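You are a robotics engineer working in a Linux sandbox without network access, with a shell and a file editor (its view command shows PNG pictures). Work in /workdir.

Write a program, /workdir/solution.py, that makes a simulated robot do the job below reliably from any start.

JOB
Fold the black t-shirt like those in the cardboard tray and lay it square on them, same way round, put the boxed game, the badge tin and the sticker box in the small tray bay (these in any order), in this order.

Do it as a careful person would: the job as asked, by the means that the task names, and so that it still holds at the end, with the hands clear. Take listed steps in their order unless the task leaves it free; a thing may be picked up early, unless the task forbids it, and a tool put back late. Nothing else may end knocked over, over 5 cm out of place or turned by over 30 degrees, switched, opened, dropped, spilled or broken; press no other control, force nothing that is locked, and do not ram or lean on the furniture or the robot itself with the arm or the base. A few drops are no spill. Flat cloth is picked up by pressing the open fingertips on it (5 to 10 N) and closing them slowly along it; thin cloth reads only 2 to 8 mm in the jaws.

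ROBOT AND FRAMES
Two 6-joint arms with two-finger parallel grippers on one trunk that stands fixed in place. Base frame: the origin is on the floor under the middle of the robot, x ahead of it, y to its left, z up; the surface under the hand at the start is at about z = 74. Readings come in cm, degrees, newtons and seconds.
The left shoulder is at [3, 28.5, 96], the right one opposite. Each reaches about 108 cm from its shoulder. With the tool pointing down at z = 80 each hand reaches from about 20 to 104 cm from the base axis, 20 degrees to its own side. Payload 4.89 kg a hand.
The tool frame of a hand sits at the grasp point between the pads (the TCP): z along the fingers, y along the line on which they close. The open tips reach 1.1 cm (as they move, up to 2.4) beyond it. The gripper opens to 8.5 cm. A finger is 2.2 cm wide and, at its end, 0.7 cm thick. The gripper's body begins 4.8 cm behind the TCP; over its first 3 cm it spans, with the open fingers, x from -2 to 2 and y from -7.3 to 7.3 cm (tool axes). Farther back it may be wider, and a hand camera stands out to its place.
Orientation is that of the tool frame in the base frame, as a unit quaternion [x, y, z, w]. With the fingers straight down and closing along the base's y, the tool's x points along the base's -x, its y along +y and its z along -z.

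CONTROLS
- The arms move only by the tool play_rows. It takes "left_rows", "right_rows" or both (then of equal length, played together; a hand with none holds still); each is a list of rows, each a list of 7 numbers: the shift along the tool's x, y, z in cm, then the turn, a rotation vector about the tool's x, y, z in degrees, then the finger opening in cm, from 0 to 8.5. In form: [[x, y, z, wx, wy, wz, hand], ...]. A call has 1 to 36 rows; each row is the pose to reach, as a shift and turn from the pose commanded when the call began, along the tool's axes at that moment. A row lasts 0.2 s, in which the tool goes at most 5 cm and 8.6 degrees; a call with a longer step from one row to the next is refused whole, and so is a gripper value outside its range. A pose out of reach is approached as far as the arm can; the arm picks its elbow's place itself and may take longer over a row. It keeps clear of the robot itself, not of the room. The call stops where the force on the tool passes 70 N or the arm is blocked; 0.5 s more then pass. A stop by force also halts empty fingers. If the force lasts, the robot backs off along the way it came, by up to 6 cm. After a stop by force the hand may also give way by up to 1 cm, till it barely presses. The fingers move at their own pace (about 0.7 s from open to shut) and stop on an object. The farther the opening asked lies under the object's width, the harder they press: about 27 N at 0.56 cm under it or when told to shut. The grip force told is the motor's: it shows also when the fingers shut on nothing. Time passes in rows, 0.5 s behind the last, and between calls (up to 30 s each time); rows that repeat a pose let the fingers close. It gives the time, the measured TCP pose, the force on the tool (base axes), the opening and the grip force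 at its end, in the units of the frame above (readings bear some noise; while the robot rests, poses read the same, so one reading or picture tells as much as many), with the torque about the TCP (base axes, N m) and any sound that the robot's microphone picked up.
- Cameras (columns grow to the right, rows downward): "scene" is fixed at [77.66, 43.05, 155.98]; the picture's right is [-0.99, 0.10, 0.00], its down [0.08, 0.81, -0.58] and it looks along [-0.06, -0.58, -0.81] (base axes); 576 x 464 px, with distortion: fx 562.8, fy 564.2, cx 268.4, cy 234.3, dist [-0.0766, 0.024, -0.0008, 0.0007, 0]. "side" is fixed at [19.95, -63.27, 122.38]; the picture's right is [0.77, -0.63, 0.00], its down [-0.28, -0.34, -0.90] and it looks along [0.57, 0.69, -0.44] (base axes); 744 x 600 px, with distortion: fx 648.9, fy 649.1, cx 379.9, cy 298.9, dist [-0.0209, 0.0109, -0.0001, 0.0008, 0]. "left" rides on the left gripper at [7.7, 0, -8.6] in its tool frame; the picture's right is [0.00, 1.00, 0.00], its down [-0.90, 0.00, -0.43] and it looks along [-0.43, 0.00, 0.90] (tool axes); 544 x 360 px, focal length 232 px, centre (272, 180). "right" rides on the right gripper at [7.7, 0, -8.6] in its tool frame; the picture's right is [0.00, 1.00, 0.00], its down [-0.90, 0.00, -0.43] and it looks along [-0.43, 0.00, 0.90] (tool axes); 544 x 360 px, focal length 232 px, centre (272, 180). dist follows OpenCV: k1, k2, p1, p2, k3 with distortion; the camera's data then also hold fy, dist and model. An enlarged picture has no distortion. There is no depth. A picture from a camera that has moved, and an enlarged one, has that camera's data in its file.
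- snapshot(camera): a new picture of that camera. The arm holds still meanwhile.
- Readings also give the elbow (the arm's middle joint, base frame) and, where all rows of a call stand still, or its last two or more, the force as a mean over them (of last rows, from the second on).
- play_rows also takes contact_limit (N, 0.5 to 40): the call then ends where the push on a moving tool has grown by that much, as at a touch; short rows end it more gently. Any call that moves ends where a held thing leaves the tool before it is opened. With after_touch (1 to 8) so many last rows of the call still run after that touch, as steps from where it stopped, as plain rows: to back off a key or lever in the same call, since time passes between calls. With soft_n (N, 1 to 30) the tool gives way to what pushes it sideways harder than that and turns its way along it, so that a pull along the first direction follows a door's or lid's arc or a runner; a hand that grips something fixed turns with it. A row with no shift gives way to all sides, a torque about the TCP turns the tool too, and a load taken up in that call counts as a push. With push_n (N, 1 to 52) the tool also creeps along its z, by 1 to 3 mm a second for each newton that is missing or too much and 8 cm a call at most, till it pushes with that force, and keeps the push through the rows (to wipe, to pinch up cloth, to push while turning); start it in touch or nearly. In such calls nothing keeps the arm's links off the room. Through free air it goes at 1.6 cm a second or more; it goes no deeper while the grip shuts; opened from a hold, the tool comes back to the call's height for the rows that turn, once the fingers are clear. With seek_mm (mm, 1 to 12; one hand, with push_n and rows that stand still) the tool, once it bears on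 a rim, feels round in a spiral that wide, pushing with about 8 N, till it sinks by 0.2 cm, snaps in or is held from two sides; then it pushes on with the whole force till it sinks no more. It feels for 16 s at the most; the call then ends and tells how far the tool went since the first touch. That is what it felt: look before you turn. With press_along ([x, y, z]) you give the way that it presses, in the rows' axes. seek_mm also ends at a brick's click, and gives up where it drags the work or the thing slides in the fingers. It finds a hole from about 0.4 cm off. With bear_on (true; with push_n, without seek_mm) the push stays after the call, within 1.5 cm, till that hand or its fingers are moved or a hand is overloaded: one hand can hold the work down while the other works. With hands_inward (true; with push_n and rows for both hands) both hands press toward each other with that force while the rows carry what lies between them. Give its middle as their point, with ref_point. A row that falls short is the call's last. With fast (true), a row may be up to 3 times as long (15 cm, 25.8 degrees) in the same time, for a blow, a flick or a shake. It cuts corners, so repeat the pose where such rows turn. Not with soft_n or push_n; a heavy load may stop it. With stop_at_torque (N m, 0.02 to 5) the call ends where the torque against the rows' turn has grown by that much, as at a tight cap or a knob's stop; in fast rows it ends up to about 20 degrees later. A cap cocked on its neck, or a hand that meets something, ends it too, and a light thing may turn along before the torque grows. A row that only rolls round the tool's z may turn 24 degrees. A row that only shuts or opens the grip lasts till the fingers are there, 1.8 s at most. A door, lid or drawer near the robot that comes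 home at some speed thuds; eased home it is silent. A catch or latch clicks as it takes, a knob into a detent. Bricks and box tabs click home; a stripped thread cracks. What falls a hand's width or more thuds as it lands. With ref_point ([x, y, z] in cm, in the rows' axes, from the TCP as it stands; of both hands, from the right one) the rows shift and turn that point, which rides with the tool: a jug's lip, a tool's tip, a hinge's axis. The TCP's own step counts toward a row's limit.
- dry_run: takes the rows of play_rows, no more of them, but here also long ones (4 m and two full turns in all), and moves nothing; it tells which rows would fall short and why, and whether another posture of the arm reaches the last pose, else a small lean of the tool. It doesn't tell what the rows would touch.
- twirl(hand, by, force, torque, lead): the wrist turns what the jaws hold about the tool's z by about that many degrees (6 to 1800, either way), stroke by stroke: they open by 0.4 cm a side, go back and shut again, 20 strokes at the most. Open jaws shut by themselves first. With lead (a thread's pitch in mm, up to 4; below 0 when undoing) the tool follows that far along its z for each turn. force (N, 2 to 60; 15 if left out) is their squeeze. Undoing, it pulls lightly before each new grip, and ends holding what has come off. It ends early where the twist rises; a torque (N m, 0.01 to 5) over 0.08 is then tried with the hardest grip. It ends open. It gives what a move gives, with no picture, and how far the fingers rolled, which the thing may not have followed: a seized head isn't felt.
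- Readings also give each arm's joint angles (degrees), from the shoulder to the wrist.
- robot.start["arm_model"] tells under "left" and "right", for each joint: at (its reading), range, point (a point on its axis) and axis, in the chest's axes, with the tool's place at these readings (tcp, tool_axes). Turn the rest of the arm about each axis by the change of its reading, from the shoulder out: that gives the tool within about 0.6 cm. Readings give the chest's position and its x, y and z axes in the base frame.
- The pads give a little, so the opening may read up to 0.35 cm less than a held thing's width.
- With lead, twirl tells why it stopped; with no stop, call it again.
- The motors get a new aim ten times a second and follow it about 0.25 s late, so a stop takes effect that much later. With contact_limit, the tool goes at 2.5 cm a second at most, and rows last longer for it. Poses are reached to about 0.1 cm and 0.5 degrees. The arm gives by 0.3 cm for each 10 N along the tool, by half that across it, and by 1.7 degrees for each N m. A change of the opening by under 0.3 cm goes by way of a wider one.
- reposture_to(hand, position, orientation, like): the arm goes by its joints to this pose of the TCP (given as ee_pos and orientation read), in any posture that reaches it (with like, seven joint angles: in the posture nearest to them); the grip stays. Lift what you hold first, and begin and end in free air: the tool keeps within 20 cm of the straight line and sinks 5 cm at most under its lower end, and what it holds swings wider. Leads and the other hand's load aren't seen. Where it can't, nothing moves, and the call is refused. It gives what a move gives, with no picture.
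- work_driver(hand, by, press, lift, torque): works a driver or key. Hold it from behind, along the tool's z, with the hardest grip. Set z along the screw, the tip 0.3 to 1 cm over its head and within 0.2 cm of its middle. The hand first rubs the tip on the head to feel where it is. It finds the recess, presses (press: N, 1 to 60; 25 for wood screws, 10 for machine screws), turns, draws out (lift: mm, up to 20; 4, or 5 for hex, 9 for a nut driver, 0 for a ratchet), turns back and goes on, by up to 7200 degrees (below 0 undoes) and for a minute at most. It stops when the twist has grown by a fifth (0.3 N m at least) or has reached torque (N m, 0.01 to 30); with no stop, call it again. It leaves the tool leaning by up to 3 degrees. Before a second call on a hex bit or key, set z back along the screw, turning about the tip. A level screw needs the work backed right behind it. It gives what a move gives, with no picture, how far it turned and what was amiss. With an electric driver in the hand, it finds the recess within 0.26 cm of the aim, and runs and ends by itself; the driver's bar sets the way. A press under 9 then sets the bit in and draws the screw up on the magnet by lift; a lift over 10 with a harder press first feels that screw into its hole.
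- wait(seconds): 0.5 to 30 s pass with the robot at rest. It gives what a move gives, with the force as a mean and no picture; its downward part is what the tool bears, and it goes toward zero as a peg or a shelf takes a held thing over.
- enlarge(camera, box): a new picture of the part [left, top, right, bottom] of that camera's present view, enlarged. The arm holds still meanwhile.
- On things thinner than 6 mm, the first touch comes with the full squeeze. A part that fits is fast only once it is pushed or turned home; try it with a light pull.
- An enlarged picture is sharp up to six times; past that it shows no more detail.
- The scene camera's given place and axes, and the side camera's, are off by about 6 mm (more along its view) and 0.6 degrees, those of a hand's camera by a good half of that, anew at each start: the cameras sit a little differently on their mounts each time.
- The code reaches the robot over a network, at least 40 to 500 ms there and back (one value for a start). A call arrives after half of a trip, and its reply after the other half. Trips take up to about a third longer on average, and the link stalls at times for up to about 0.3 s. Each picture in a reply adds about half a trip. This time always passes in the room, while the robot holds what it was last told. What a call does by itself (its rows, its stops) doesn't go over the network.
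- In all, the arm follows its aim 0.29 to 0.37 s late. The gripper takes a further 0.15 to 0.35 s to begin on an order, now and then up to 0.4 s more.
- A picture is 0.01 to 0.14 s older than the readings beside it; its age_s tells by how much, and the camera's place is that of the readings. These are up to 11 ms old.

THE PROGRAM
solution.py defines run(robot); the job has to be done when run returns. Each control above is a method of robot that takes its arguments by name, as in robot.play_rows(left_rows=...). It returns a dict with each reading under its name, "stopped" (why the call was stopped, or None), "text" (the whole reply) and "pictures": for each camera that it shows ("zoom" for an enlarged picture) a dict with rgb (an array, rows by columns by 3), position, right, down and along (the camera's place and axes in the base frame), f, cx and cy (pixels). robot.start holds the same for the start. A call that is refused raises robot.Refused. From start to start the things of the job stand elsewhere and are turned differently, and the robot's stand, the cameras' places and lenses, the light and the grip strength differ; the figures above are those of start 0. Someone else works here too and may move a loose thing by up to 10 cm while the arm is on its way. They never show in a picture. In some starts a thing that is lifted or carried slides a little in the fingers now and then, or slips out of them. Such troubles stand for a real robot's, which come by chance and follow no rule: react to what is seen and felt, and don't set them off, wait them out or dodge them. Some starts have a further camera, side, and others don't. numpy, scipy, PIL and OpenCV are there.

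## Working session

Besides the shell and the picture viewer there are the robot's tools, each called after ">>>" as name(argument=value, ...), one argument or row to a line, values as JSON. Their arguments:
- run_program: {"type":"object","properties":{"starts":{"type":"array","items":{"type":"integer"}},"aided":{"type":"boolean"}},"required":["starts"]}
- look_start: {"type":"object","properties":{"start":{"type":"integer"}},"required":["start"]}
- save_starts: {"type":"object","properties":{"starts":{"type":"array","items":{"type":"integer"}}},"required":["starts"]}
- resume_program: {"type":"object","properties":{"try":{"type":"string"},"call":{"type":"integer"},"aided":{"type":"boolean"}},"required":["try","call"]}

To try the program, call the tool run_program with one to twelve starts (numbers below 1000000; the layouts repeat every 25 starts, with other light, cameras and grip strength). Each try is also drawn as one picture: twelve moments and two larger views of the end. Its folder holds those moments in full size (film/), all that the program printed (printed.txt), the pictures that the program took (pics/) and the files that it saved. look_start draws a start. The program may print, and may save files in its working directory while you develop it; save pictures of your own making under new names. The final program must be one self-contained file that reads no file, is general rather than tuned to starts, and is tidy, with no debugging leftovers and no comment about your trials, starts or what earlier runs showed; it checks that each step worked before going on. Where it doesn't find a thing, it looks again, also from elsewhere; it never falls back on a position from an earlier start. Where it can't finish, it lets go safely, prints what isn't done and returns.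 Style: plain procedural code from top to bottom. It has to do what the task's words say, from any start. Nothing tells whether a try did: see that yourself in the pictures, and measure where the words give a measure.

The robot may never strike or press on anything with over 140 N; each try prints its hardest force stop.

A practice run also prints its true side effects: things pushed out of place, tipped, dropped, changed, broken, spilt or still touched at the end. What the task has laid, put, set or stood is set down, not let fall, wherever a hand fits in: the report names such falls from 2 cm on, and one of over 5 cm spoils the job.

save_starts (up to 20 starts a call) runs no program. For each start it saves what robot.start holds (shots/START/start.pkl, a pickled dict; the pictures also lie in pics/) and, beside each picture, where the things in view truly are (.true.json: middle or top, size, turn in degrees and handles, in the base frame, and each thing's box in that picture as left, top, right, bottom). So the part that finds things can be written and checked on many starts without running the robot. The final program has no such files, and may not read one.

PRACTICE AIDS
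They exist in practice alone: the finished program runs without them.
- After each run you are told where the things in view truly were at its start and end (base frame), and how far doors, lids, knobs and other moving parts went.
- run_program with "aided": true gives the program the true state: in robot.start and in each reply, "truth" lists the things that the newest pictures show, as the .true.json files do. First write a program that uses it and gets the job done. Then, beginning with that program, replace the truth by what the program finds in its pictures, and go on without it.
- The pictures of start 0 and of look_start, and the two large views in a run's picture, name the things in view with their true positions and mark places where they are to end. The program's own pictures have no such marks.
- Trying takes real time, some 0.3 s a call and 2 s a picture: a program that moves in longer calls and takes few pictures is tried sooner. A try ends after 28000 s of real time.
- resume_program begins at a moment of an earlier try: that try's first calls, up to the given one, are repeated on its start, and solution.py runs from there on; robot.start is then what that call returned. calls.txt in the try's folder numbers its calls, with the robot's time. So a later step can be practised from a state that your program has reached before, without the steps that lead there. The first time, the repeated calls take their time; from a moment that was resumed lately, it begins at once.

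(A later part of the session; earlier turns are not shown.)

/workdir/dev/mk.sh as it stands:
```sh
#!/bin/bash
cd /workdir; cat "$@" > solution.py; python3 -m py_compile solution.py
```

```bash
cd /workdir && ls -la && wc -l dev/core.py dev/dbg.py dev/see.py dev/act.py && cat dev/b.sh dev/dbg.py
```

```text
total 108
drwxr-xr-x  9 agent agent  4096 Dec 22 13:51 .
drwxr-xr-x 22 root  root   4096 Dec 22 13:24 ..
drwxr-xr-x  2 agent agent  4096 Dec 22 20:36 __pycache__
drwxr-xr-x  2 agent agent  4096 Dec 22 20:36 dev
drwxr-xr-x  2 agent agent  4096 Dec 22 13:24 pics
drwxr-xr-x 83 agent agent  4096 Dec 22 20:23 runs
drwxr-xr-x 42 agent agent  4096 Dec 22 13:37 shots
-rw-r--r--  1 agent agent 66332 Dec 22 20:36 solution.py
drwxr-xr-x  3 agent agent  4096 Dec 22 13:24 start0
drwxr-xr-x  2 agent agent  4096 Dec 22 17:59 view
  254 dev/core.py
   67 dev/dbg.py
  342 dev/see.py
  720 dev/act.py
 1383 total
#!/bin/bash
cd /workdir; dev/mk.sh dev/core.py dev/dbg.py dev/see.py dev/act.py "$@"

import time as _time, pickle as _pickle, sys as _sys
_D = {'t0': _time.time(), 'n': 0, 'k': 0}
CAP = 330
def log(*a):
    with open('log.txt', 'a') as f:
        print(*[np.round(x, 2).tolist() if isinstance(x, (np.ndarray, float, np.floating)) else x for x in a], file=f)
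def dbg_note(r):
    if 'left_ee_pos' in r: _D.setdefault('p0', r['left_ee_pos'][0] + 7 * r['left_ee_pos'][1])
    if r.get('truth'):
        for t in r['truth']:
            if t['name'] == 'folded black t-shirt' and t['centre'][2] < 76.5: continue
            _D[t['name']] = t
def dbg_move(rows, options, goals):
    r = state['now']
    f = _sys._getframe(2)
    if f.f_code.co_name == 'travel': f = f.f_back
    keys = ('t:', 'left_', 'right_', 'chest', 'left joints', 'right joints', 'truth')
    extra = ' | '.join(l for l in r['text'].split('\n') if not l.startswith(keys))
    log(f"[{f.f_code.co_name}] t={r['t']} real={_time.time()-_D['t0']:.0f} n={len(next(iter(rows.values())))}",
        *[f"{h[0]}:{np.round(tips_of(h)-[0,0,74],1).tolist()} e{np.linalg.norm(place_of(h)-goals[h][0]):.1f} F{r[h+'_ft_force']} w{r[h+'_width']} g{r[h+'_finger_force']}" for h in goals], extra[:300])
def dbg_shirt():
    t = _D.get('black t-shirt')
    if t: log('   TRUE', t['own_corners'], t['neck'], t['lies_open'], t['top_z'])
def dbg_snap(robot, name, point=None, radius=30, cams=('scene', 'side')):
    for c in cams:
        try: r = robot.snapshot(camera=c)
        except robot.Refused: continue
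        dbg_note(r)
        dbg_save(name + '_' + c, r['pictures'][c]['rgb'])
    dbg_shirt()
def dbg_save(name, rgb):
    _D['k'] += 1
    cv2.imwrite(f"d{_D['k']:02d}_{name}.png", (rgb[..., ::-1] if rgb.ndim == 3 else rgb).astype(np.uint8))
def dbg_dump(obj):
    _D['k'] += 1
    f = _sys._getframe(2)
    if f.f_code.co_name == 'look_at_shirt': f = f.f_back
    _pickle.dump(dict(obj, mat=state.get('mat'), tray=state.get('tray'), truth={k: v for k, v in _D.items() if isinstance(v, dict)}), open(f"d{_D['k']:02d}_{f.f_code.co_name}.pkl", 'wb'))
    log('PIC', _D['k'], f.f_code.co_name)
def dbg_true(name):
    t = _D.get(name)
    return f"TRUE {t['centre']} {t['yaw']}" if t else ''
def VAR(k, *values):
    if 'seed' not in _D:
        import os
        _D['seed'] = int(abs(_D.get('p0', 0)) * 100)
    v = values[np.random.RandomState(_D['seed'] * 31 + k).randint(len(values))]
    if ('v', k) not in _D: _D[('v', k)] = 1; log('VAR', k, v)
    return v
FORCING = True
def FORCE(what):
    if not FORCING or ('f', what) in _D: return False
    _D[('f', what)] = 1
    return VAR(1, 'unsquare', 'packet', 'packet1', 'no', 'no', 'no', 'no', 'no') == what
def dbg_drop(robot, what, hands):
    if FORCE(what):
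        move(robot, {h: [here(h, (0, 0, 0), 3), here(h, (0, 0, 1), 3), here(h, (0, 0, 2), 3), here(h, (0, 0, 2), 0)] for h in hands})
        raise Trouble('forced drop')
def dbg_item_drop(robot, name, hand, raised, over):
    if not FORCING or ('f', name) in _D: return
    _D[('f', name)] = 1
    part = VAR(20 + len(name), 0.2, 0.4, 0.5, 0.6, 0.7, 0.9)
    P = poses_along({hand: [raised, raised, over]}, 2.5, 7.8)[hand]
    n = len(poses_along({hand: [raised, raised]}, 2.5, 7.8)[hand]); k = n + int(part * (len(P) - n))
    move(robot, {hand: [raised, raised, P[k], (*P[k][:2], width_of(hand) + 1), (P[k][0] + (0, 0, 1), P[k][1], width_of(hand) + 1)]}, 2.5)
    raise Trouble('forced drop')
```

```bash
cd /workdir && cat dev/core.py
```

```text
import itertools

import cv2
import numpy as np
from scipy import ndimage, optimize
from scipy.spatial.transform import Rotation as Rot

HANDS = ("left", "right")
SIDES = {"left": 1, "right": -1}
AHEAD, LEFT = 0, 90
TABLE = 74.0
state = {}


class Trouble(Exception):
    """A step that cannot be finished."""


# ---------------------------------------------------------------- geometry

def unit(v):
    v = np.asarray(v, float)
    return v / max(np.linalg.norm(v), 1e-9)


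def heading(v):
    return float(np.degrees(np.arctan2(v[1], v[0])))


def towards(angle):
    return np.array([np.cos(np.radians(angle)), np.sin(np.radians(angle))])


def left_of(v):
    return np.array([-v[1], v[0]])


def wrap(angle, period=360.0):
    return (angle + period / 2) % period - period / 2


def at(xy, height):
    """The point that lies this high over a place on the table."""
    return np.array([xy[0], xy[1], TABLE + height])


def placed(points, pose):
    """Points given along and to the left of a pose (x, y, heading), as places on the table."""
    along = towards(pose[2])
    return np.asarray(pose[:2]) + np.asarray(points, float) @ np.array([along, left_of(along)])


def seen_from(places, pose):
    """Places on the table, as points along and to the left of a pose."""
    along = towards(pose[2])
    return (np.asarray(places, float) - pose[:2]) @ np.array([along, left_of(along)]).T


def tilted(lean, lean_to):
    """The turn that makes fingers which point down lean towards the heading lean_to."""
    return Rot.from_rotvec(-np.radians(lean) * np.append(left_of(towards(lean_to)), 0.0))


def tool(yaw=0.0, lean=0.0, lean_to=0.0):
    """Fingers down, turned by yaw and then leaned."""
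    return tilted(lean, lean_to) * Rot.from_euler("z", yaw, degrees=True) * Rot.from_quat([0, 1, 0, 0])


def gripping_tool(yaw, lean):
    """The tool leaned about the line on which it closes, so that both fingertips stay level."""
    return tool(yaw, lean, yaw)


def lean_of(turn):
    return float(np.degrees(np.arccos(np.clip(-turn.apply([0, 0, 1])[2], -1, 1))))


def tip_length(opening):
    """How far the fingertips reach beyond the TCP."""
    return float(np.interp(opening, [0, 2, 3, 4, 5, 6, 7, 8.5], [2.4, 2.36, 2.29, 2.18, 2.03, 1.83, 1.58, 1.1]))


def tip_pose(point, turn, opening):
    """The waypoint (TCP, orientation, opening) that has the middle of the fingertips at the point."""
    return np.asarray(point, float) - turn.apply([0, 0, tip_length(opening)]), turn, opening


def arm_at(hand, place, turn):
    """For a TCP pose: the stretch from shoulder to wrist in cm, and the angle of the last joint."""
    along, across = turn.apply([0, 0, 1]), turn.apply([1, 0, 0])
    wrist = place - 24.2 * along - state["base"][hand]
    out = towards(heading(wrist) + SIDES[hand] * np.degrees(np.arcsin(min(1.0, 13.4 / np.linalg.norm(wrist[:2])))))
    normal = np.append(left_of(out), 0.0)
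    link = unit(np.cross(along, normal))
    joint = wrist - 10.0 * link
    roll = np.degrees(np.arctan2(np.cross(across, link) @ along, -across @ link))
    return float(np.hypot(joint[:2] @ out, joint[2])), float(roll)


def outward(hand, point):
    """The heading from an arm's base to a point."""
    return heading(np.asarray(point)[:2] - state["base"][hand][:2])


def reaching_tool(hand, point, yaw, least=0):
    """The tool at this yaw, leaned away from the arm's base just enough for its tips to reach the point."""
    for lean in range(least, 66, 3):
        turn = tool(yaw, lean, outward(hand, point))
        if arm_at(hand, *tip_pose(point, turn, 0)[:2])[0] < 78.5:
            break
    return turn


# ---------------------------------------------------------------- moving

def note(reply):
    if "left_ee_pos" in reply:
        state["now"] = reply
    dbg_note(reply)  #DBG
    return reply


def place_of(hand):
    return np.array(state["now"][hand + "_ee_pos"], float)


def turn_of(hand):
    return Rot.from_quat(state["now"][hand + "_orientation"])


def width_of(hand):
    return state["now"][hand + "_width"]


def tips_of(hand):
    return place_of(hand) + turn_of(hand).apply([0, 0, tip_length(width_of(hand))])


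def here(hand, shift=(0, 0, 0), opening=None):
    """The waypoint where the hand is now, shifted along the base axes."""
    return place_of(hand) + shift, turn_of(hand), state["grip"][hand] if opening is None else opening


def drawn_back(hand, height):
    """The shift that raises a hand by so much; a leaning one also goes back along its lean."""
    return height * np.append(-turn_of(hand).apply([0, 0, 1])[:2], 1)


def lean_and_yaw(hand, place, turn):
    """An orientation as a tilt vector and a yaw; the yaw is counted the way round that the wrist can go."""
    along = turn.apply([0, 0, 1])
    tilt = unit(np.cross([0, 0, -1], along)) * np.arccos(np.clip(-along[2], -1, 1))
    yaw = heading((Rot.from_rotvec(-tilt) * turn).apply([-1, 0, 0]))
    rough = outward(hand, place) - arm_at(hand, place, turn)[1]
    return np.append(tilt, np.radians(rough + wrap(yaw - rough)))


def poses_along(routes, step, swing):
    """For each hand, the poses that lead through its waypoints in such steps of way and turn, the hands in step."""
    poses = {hand: [] for hand in routes}
    last = {hand: here(hand) for hand in routes}
    for leg in zip(*routes.values()):
        goal = dict(zip(routes, leg))
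        angles = {hand: (lean_and_yaw(hand, *last[hand][:2]), lean_and_yaw(hand, *goal[hand][:2])) for hand in routes}
        count = 1
        for hand, (first, second) in angles.items():
            count = max(count, np.linalg.norm(goal[hand][0] - last[hand][0]) / step,
                        1.1 * np.degrees(np.linalg.norm(second - first)) / swing)
        count = int(np.ceil(count))
        for hand, (first, second) in angles.items():
            for part in np.arange(1, count + 1) / count:
                mix = first + part * (second - first)
                poses[hand].append((last[hand][0] + part * (goal[hand][0] - last[hand][0]),
                                    Rot.from_rotvec(mix[:3]) * tool(np.degrees(mix[3])), goal[hand][2]))
        last = goal
    return poses


def rows_for(hand, poses):
    back = turn_of(hand).inv()
    return [[*map(float, back.apply(place - place_of(hand))), *map(float, (back * turn).as_rotvec(degrees=True)),
             float(opening)] for place, turn, opening in poses]


def move(robot, routes, step=4.6, swing=7.8, **options):
    """Takes each hand of routes through its waypoints; gives why it stopped, or None."""
    poses = poses_along(routes, step, swing)
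    for begin in range(0, max(map(len, poses.values())), 36):
        rows = {hand + "_rows": rows_for(hand, poses[hand][begin:begin + 36]) for hand in routes}
        state["grip"].update({hand: rows[hand + "_rows"][-1][6] for hand in routes})
        stopped = note(robot.play_rows(**rows, **options))["stopped"]
        dbg_move(rows, options, {h: poses[h][begin:begin + 36][-1] for h in routes})  #DBG
        if stopped:
            return stopped
    return None


def travel(robot, routes):
    """A brisk move of empty hands through free air."""
    return move(robot, routes, step=9.0, swing=18.0, fast=True)


def within_reach(robot, routes):
    rows = {hand + "_rows": rows_for(hand, poses[:36]) for hand, poses in poses_along(routes, 12.0, 24.0).items()}
    log('dry', robot.dry_run(**rows)["text"][:200])  #DBG
    return "fall short" not in robot.dry_run(**rows)["text"]


def arrived(hand, waypoint, within=1.5):
    return np.linalg.norm(place_of(hand) - waypoint[0]) < within \
        and np.degrees((turn_of(hand).inv() * waypoint[1]).magnitude()) < 4 * within


def go_to(robot, goals):
    """Takes empty hands up clear of the table's things and to their goals; one by one if they hinder each other."""
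    def route(hand):
        return [here(hand, drawn_back(hand, max(0, TABLE + 14 - tips_of(hand)[2]))), goals[hand]]

    hands = [hand for hand, goal in goals.items() if not arrived(hand, goal) or state["grip"][hand] != goal[2]]
    if hands:
        travel(robot, {hand: route(hand) for hand in hands})
    for hand in 2 * hands:
        if not arrived(hand, goals[hand], 4.0):
            travel(robot, {hand: route(hand)})


def holds(hand):
    return state["grip"][hand] == 0 and width_of(hand) > 0.07


def carry(robot, routes, step=3.5):
    """A move with something in the jaws, which has to be there still at its end."""
    stopped = move(robot, routes, step)
    if not all(holds(hand) for hand in routes):
        raise Trouble("it slipped out of the fingers")
    if stopped or not all(arrived(hand, route[-1], 4.0) for hand, route in routes.items()):
        raise Trouble("the arm did not get there")


def let_go(robot, aways, opening):
    """Opens the jaws, draws each hand aside by its shift and lifts it."""
    move(robot, {hand: [here(hand, (0, 0, 0), opening), here(hand, (0, 0, 0.1), opening),
                        here(hand, (*away, 0.2), opening), here(hand, (*away, 3), opening),
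                        here(hand, drawn_back(hand, 4.5) + (*away, 3), opening)] for hand, away in aways.items()})


def set_up(robot):
    state.clear()
    note(robot.start)
    chest = np.array(robot.start["chest position"], float)
    state["base"] = {hand: chest + robot.start["arm_model"][hand]["point"][0] for hand in HANDS}
    state["grip"] = {hand: 8.5 for hand in HANDS}
    state["white"] = {hand: white_of(robot.start["pictures"][hand]) for hand in HANDS}
```

```bash
cd /workdir && cat dev/see.py
```

```text
# ---------------------------------------------------------------- cameras and maps

CELL = 0.25
MAP_FROM = np.array([10.0, -100.0])
MAP_SHAPE = (400, 640)
GRID = np.moveaxis(np.indices(MAP_SHAPE), 0, -1) * CELL + MAP_FROM
CAMERA_ON_TOOL = np.array([7.7, 0.0, -8.6])
CLEAR_OF_FINGERS = [111, 0, 433, 213]


def camera_pose(target, height, slant):
    """The waypoint from which a hand's camera, this high and slanted forwards, has the target clear of the fingers."""
    turn = tool(0, slant - 10.6)
    eye = at((target[0] - height * np.tan(np.radians(slant)), target[1]), height)
    return eye - turn.apply(CAMERA_ON_TOOL), turn, 8.5


def view(robot, hand):
    picture = note(robot.enlarge(camera=hand, box=CLEAR_OF_FINGERS))["pictures"]["zoom"]
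    dbg_dump(dict(picture, white=state["white"][hand]))  #DBG
    return dict(picture, white=state["white"][hand])


def wide_view(robot, hand):
    picture = note(robot.snapshot(camera=hand))["pictures"][hand]
    dbg_dump(dict(picture, white=state["white"][hand]))  #DBG
    return dict(picture, white=state["white"][hand])


def tints(picture):
    """Blue against red, green against both, and the brightness of red, as logarithms and free of colour cast."""
    smooth = cv2.GaussianBlur(picture["rgb"].astype(np.float32), (0, 0), 0.9)
    red, green, blue = np.moveaxis(np.log(smooth + 4.0), -1, 0)
    return (np.dstack([blue - red, green - (red + blue) / 2, red]) - picture.get("white", 0)).astype(np.float32)


def white_of(picture):
    """The tints of the pale grey things in a picture."""
    values = tints(picture)
    grey = values[(np.abs(values[..., 0]) < 0.25) & (np.abs(values[..., 1]) < 0.12)]
    return np.median(grey[grey[:, 2] > np.percentile(grey[:, 2], 90) - 0.5], axis=0)


def project(picture, points):
    rel = np.asarray(points, float) - picture["position"]
    depth = np.maximum(rel @ picture["along"], 1e-3)
    return np.stack([picture["cx"] + picture["f"] * (rel @ picture["right"]) / depth,
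                     picture["cy"] + picture["f"] * (rel @ picture["down"]) / depth], -1) - 0.5


def place_seen(picture, pixel, height):
    """Where the line of sight through a pixel meets the level this high over the table."""
    ray = picture["along"] * picture["f"] + picture["right"] * (pixel[0] + 0.5 - picture["cx"]) \
        + picture["down"] * (pixel[1] + 0.5 - picture["cy"])
    return (picture["position"] + ray * (TABLE + height - picture["position"][2]) / min(ray[2], -1.0))[:2]


def plan_view(picture, height):
    """The three tints as maps of the level this high over the table; NaN where the picture does not reach."""
    pixels = project(picture, np.dstack([GRID, np.full(MAP_SHAPE, TABLE + height)])).astype(np.float32)
    maps = cv2.remap(tints(picture), np.clip(pixels, -9, 9999), None, cv2.INTER_LINEAR, borderValue=(np.nan,) * 3)
    return np.moveaxis(maps, -1, 0)


def sample(values, places):
    cells = (np.asarray(places, float) - MAP_FROM) / CELL
    return ndimage.map_coordinates(values, np.moveaxis(cells, -1, 0), order=1, mode="nearest")


def disc(radius):
    size = 2 * int(round(radius / CELL)) + 1
    return cv2.getStructuringElement(cv2.MORPH_ELLIPSE, (size, size))


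def grown(mask, radius):
    return cv2.dilate(mask.astype(np.uint8), disc(radius)) > 0


def shrunk(mask, radius):
    return cv2.erode(mask.astype(np.uint8), disc(radius)) > 0


def area_of(mask):
    return float(mask.sum()) * CELL ** 2


def largest_patch(mask):
    """The largest connected part of a mask, with its holes filled."""
    count, labels, stats, _ = cv2.connectedComponentsWithStats(mask.astype(np.uint8), connectivity=4)
    return ndimage.binary_fill_holes(labels == 1 + np.argmax(stats[1:, 4])) if count > 1 else mask


def rectangle(pose, length, width):
    return (np.abs(seen_from(GRID, pose)) < (length / 2, width / 2)).all(axis=2)


def outline(mask):
    contours, _ = cv2.findContours(mask.astype(np.uint8), cv2.RETR_EXTERNAL, cv2.CHAIN_APPROX_NONE)
    return max(contours, key=len)[:, 0, ::-1] * CELL + MAP_FROM


def depth_map(mask):
    """How far each cell lies inside the mask, in cm; negative outside."""
    inside = cv2.distanceTransform(mask.astype(np.uint8), cv2.DIST_L2, 5)
    outside = cv2.distanceTransform((~mask).astype(np.uint8), cv2.DIST_L2, 5)
    return np.where(mask, inside - 0.5, 0.5 - outside) * CELL


def traced(*corners):
    """Points along a line through the corners, and their mirror images."""
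    half = np.vstack([np.linspace(a, b, int(np.linalg.norm(np.subtract(b, a))) + 2)
                      for a, b in zip(corners, corners[1:])])
    return np.vstack([half, half * (1, -1)])


def fit_edge(depth, points, pose):
    """Moves a pose till the points lie on the edge of a mask; gives the pose and the mean miss in cm."""
    result = optimize.least_squares(lambda change: sample(depth, placed(points, pose + change - 1)), np.ones(3),
                                    loss="cauchy", f_scale=0.5, diff_step=0.05, x_scale=[1, 1, 3], max_nfev=20)
    return pose + result.x - 1, float(np.mean(np.minimum(np.abs(result.fun), 3.0)))


def edge_at(mask, pose, along, side):
    """How far the mask reaches to one side (+1 left, -1 right) of a pose's axis, at that place along it."""
    offsets = np.arange(0, 50, 0.1)
    line = placed(np.c_[np.full(len(offsets), along), side * offsets], pose)
    inside = sample(mask.astype(np.float32), line) > 0.5
    return float(offsets[inside].max()) if inside.any() else 0.0


def box_of(mask, pose):
    """The pose, length and width of a mask that is about square, from a rough pose of its middle."""
    steps = np.arange(-6.0, 6.1)
    for _ in range(2):
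        left, right = (np.polyfit(steps, [edge_at(mask, pose, k, side) for k in steps], 1) for side in (1, -1))
        back, front = (np.percentile([edge_at(mask, pose + (0, 0, 90), k, side) for k in steps], 85)
                       for side in (1, -1))
        pose = np.append(placed(((front - back) / 2, (left[1] - right[1]) / 2), pose),
                         pose[2] + np.degrees(np.arctan((left[0] - right[0]) / 2)))
    return pose, front + back, left[1] + right[1]


# ---------------------------------------------------------------- seeing the mat and the tray

TRAY_LENGTH, TRAY_WIDTH, TRAY_HEIGHT = 42.0, 25.6, 2.8
BAY_MIDDLE, BAY_LENGTH, BAY_WIDTH, BAY_FLOOR = 15.0, 11.0, 24.6, 0.4
STACK_LENGTH, STACK_WIDTH, STACK_HEIGHT = 22.9, 18.9, 4.6
TRAY_EDGE = traced((-21, 0), (-21, 12.8), (21, 12.8), (21, 0))


def mat_in(picture, height=0.4):
    """The cells that show the blue mat, and the tint maps measured against the mat's own tints."""
    maps = plan_view(picture, height)
    bluish = (maps[0] > 0.3) & (maps[0] < 0.85) & (np.abs(maps[1] - 0.05) < 0.2)
    mat = bluish & largest_patch(grown(shrunk(bluish, 0.5), 0.5))
    if area_of(mat) < 200:
        return None, None
    maps = maps - np.median(maps[:, mat], axis=1)[:, None, None]
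    return grown(shrunk((np.abs(maps[0]) < 0.23) & (np.abs(maps[1]) < 0.15), 0.5), 0.5), maps


def cardboard_in(picture, height):
    blue, green, light = plan_view(picture, height)
    return (blue < -0.3) & (np.abs(green) < 0.18) & (light > -1.0)


def find_tray(picture):
    """The middle of the tray, headed towards its small bay."""
    card = cardboard_in(picture, TRAY_HEIGHT)
    covered = "tray" in state and rectangle(state["tray"], TRAY_LENGTH, TRAY_WIDTH) \
        & (plan_view(picture, TRAY_HEIGHT)[2] < -0.6)
    tray = grown(shrunk(largest_patch(shrunk(grown(card | covered, 0.5), 0.5)), 1.0), 1.0)
    if area_of(tray) < 0.8 * TRAY_LENGTH * TRAY_WIDTH:
        return None
    middle, (first, second), angle = cv2.minAreaRect(outline(tray).astype(np.float32))
    pose, miss = fit_edge(depth_map(tray), TRAY_EDGE, np.array([*middle, angle + 90 * (second > first)]))
    if seen_from(GRID[tray & card], pose)[:, 0].mean() < 0:
        pose[2] += 180
    log('tray', pose, miss, dbg_true('stall tray'))  #DBG
    return np.append(pose[:2], wrap(pose[2])) if miss < 0.6 else None


def print_in(picture, height):
    """The cells that show the blue or the orange of a shirt's print."""
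    blue, green, light = plan_view(picture, height)
    return ((blue - 2 * green > 0.42) & (green < -0.04)) | ((blue < -0.5) & (light > -0.6))


def stack_in(picture, tray, height):
    """The cells of the tray's large bay that are covered by shirts."""
    covered = rectangle(tray, TRAY_LENGTH - 1, TRAY_WIDTH - 0.5) & ~cardboard_in(picture, height)
    return grown(shrunk(largest_patch(grown(shrunk(covered, 0.5), 0.5)), 0.75), 0.75)


def find_stack(picture, tray):
    """The middle of the folded shirts, headed from their print towards their collars."""
    stack = stack_in(picture, tray, STACK_HEIGHT - 0.7) & ~np.isnan(plan_view(picture, STACK_HEIGHT)[0])
    if not 300 < area_of(stack) < 560:
        return None
    pose, length, width = box_of(stack, np.append(GRID[stack].mean(axis=0), tray[2]))
    printed = shrunk(stack, 1.5) & print_in(picture, STACK_HEIGHT)
    if printed.any() and seen_from(GRID[printed], pose)[:, 0].mean() > 0:
        pose[2] = wrap(pose[2] + 180)
    log('stack', pose, length, width, area_of(stack), area_of(printed), dbg_true('folded black t-shirt'))  #DBG
    return pose


def lies_square(picture, tray, stack):
    """Whether the top shirt keeps to the outline of the others and has its print up and the same way round."""
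    pile = stack_in(picture, tray, STACK_HEIGHT + 0.4)
    printed = shrunk(pile, 1.0) & print_in(picture, STACK_HEIGHT + 1.5)
    beyond = pile & ~rectangle(stack, STACK_LENGTH + 3, STACK_WIDTH + 3)
    log('end', stack, *box_of(pile, stack), area_of(beyond), area_of(printed), seen_from(GRID[printed], stack).mean(axis=0))  #DBG
    return area_of(beyond) < 45 and area_of(printed) > 25 and seen_from(GRID[printed], stack)[:, 0].mean() < 0


# ---------------------------------------------------------------- seeing the shirt

SHIRT_LENGTH, SHIRT_HALF = 43.3, 15.5
NECK_EDGE = traced((-1.45, 0), (-1.2, 2.9), (-0.35, 5.3), (-1.35, 6.9), (-3.0, 10.5))
SHOULDER_EDGE = traced((-1.3, 0), (-1.1, 3), (0, 5.2), (-1.7, 6.8), (-4.5, 14))


def shirt_in(picture, height=0.4):
    """The cells on and beside the mat that show the loose shirt."""
    mat, maps = mat_in(picture, height)
    if mat is None:
        return None
    low, high = state["mat"]
    dark = (maps[0] < -0.23) & (maps[0] > -0.75) & (maps[1] < 0.1) & (maps[2] < 0.3)
    near_mat = ((GRID > low - (1.0, 8)) & (GRID < high + (0, 8))).all(axis=2)
    cloth = (dark | print_in(picture, height) & shrunk(grown(dark, 2), 2.25)) & near_mat \
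        & ~rectangle(state["tray"], TRAY_LENGTH + 1, TRAY_WIDTH + 1)
    shirt = largest_patch(grown(shrunk(cloth, 0.5), 0.5))
    return shirt if area_of(shirt) > 60 else None


def has_moved(picture, shirt):
    """Whether the picture shows bare mat where the shirt was."""
    mat = mat_in(picture)[0]
    log('bare', mat is not None and area_of(shrunk(mat, 1.0) & shrunk(shirt, 1.0)))  #DBG
    return mat is not None and area_of(shrunk(mat, 1.0) & shrunk(shirt, 1.0)) > 15


def find_hem(shirt, facing):
    """The middle of the hem, headed towards the neck, if the hem lies open on the side that faces that way."""
    edge = outline(shirt)
    a, b = (edge[np.argmax(edge @ towards(facing + turn))] for turn in (-45, 45))
    half = np.linalg.norm(b - a) / 2 + 0.3
    if area_of(shirt) < 750 or not 12 < half < 17:
        return None
    hem, miss = fit_edge(depth_map(shirt), traced((0, 0), (0, half), (16, SHIRT_HALF)),
                         np.append((a + b) / 2, heading(b - a) + 90))
    log('hem', hem, half, miss, area_of(shirt))  #DBG
    return hem if miss < 0.9 else None


def find_neck(shirt):
    """The middle of the collar, headed away from the shirt, if it shows in the outline."""
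    depth, edge = depth_map(shirt), outline(shirt)[::4]
    guesses = [np.append((a + b) / 2, heading(b - a) + 90)
               for a in edge for b in edge[np.abs(np.linalg.norm(edge - a, axis=1) - 10.4) < 0.6]]
    guesses.sort(key=lambda pose: np.abs(sample(depth, placed(NECK_EDGE, pose))).mean())
    neck, miss = min((fit_edge(depth, NECK_EDGE, pose) for pose in guesses[:4]), key=lambda fit: fit[1],
                     default=(None, 9.0))
    log('neck', neck, miss)  #DBG
    return neck if miss < 0.18 else None


def lies_face_up(picture, shirt, hem):
    """Whether the lettering of the front shows: it begins 19 cm from the hem, well before the orange digits."""
    printed = print_in(picture, 0.4) & shrunk(shirt, 0.75)
    if area_of(printed) < 6:
        return False
    orange = printed & (plan_view(picture, 0.4)[0] < 0)
    begins = np.percentile(seen_from(GRID[printed], hem)[:, 0], 3)
    lead = np.percentile(seen_from(GRID[orange], hem)[:, 0], 3) - begins if area_of(orange) > 1 else 3.5
    log('lettering', area_of(printed), begins, lead)  #DBG
    return begins - 1.5 * lead < 16.8


# ---------------------------------------------------------------- seeing the small things

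SIZES = {"boxed game": (5.6, 2.4, 7.4), "sticker box": (5.2, 3.6, 3.0), "badge tin": (4.9, 4.9, 2.7)}
COLOURED = {"boxed game": (1.0, 0.5, 0.15), "sticker box": (1.0, 0.5), "badge tin": (0.26,)}
COMPASS = np.array([towards(angle) for angle in range(0, 360, 15)])


def colour_of(name, picture):
    """The pixels that have the thing's colour; next to them, a tint weakened by shade or glare will do."""
    blue, green, light = np.moveaxis(tints(picture), -1, 0)
    if name == "boxed game":
        return ndimage.binary_dilation(green > 0.4, iterations=20, mask=(green > 0.28) | (green > 0.2) & (light < -0.6))
    if name == "sticker box":
        faint = (blue > 0.3) & ((green < -0.02) & (light < -0.8) | (green < -0.08) & (light > -0.3))
        return ndimage.binary_dilation((blue - 2 * green > 0.76) & (blue > 0.6), iterations=14, mask=faint)
    return ndimage.binary_dilation((blue < -0.25) & (green < 0.4 * blue - 0.03), iterations=20,
                                   mask=(blue < -0.12) & (green < 0.36 * blue - 0.02))


def footprint(name, pose, size):
    plan = COMPASS if name == "badge tin" else np.array([(1, 1), (1, -1), (-1, -1), (-1, 1)])
    return placed(plan * size[:2] / 2, pose)


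def fit_thing(name, size, coloured, picture, pixels):
    """The pose at which the coloured upper share of a thing has the outline of the pixels, and the miss in cm."""
    start = place_seen(picture, (pixels.min(axis=0) + pixels.max(axis=0)) / 2, size[2] * (1 - coloured / 2))
    scale = (at(start, size[2] / 2) - picture["position"]) @ picture["along"] / picture["f"]
    extent = (pixels @ COMPASS.T).max(axis=0)

    def misses(pose):
        corners = [at(corner, size[2] * level) for corner in footprint(name, pose, size) for level in (1, 1 - coloured)]
        gaps = ((project(picture, corners) @ COMPASS.T).max(axis=0) - extent) * scale
        return gaps - 0.5 * gaps.mean()

    guesses = sorted((np.append(start, yaw) for yaw in range(10, 190, 15)), key=lambda pose: misses(pose).std())
    fits = [optimize.least_squares(misses, pose, x_scale=[1, 1, 15], max_nfev=12) for pose in guesses[:3]]
    best = min(fits, key=lambda fit: fit.cost)
    return best.x, float(np.sqrt(np.mean(best.fun ** 2)))


def find_thing(name, picture, near, within):
    """The pose and the size, as it stands or lies, of the thing, if the picture shows it near that place."""
    a, b, c = SIZES[name]
    sizes = [(a, b, c)] if name == "badge tin" else [(a, b, c), (a, c, b), (c, b, a)]
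    mask = cv2.morphologyEx(colour_of(name, picture).astype(np.uint8), cv2.MORPH_CLOSE, np.ones((5, 5), np.uint8))
    mask = cv2.morphologyEx(mask, cv2.MORPH_OPEN, np.ones((3, 3), np.uint8))
    fits = []
    for contour in cv2.findContours(mask, cv2.RETR_EXTERNAL, cv2.CHAIN_APPROX_SIMPLE)[0]:
        hull = cv2.convexHull(contour)[:, 0]
        place = place_seen(picture, hull.mean(axis=0), c / 2)
        scale = (at(place, c / 2) - picture["position"]) @ picture["along"] / picture["f"]
        if np.linalg.norm(place - near) < within and 7 < cv2.contourArea(hull) * scale ** 2 < 90:
            for size, coloured in itertools.product(sizes, COLOURED[name]):
                pose, miss = fit_thing(name, size, coloured, picture, hull)
                fits.append((miss + 0.12 * (size != sizes[0]), pose, size))
    fits = [fit for fit in fits if seen_from(fit[1][:2], state["tray"])[0] > 3]
    log(name, *[(round(m, 2), np.round(p, 1).tolist(), s[2]) for m, p, s in sorted(fits, key=lambda f: f[0])[:4]], dbg_true(name))  #DBG
    fits = [fit for fit in fits if fit[0] < 0.55]
    return min(fits, key=lambda fit: fit[0])[1:] if fits else None
```

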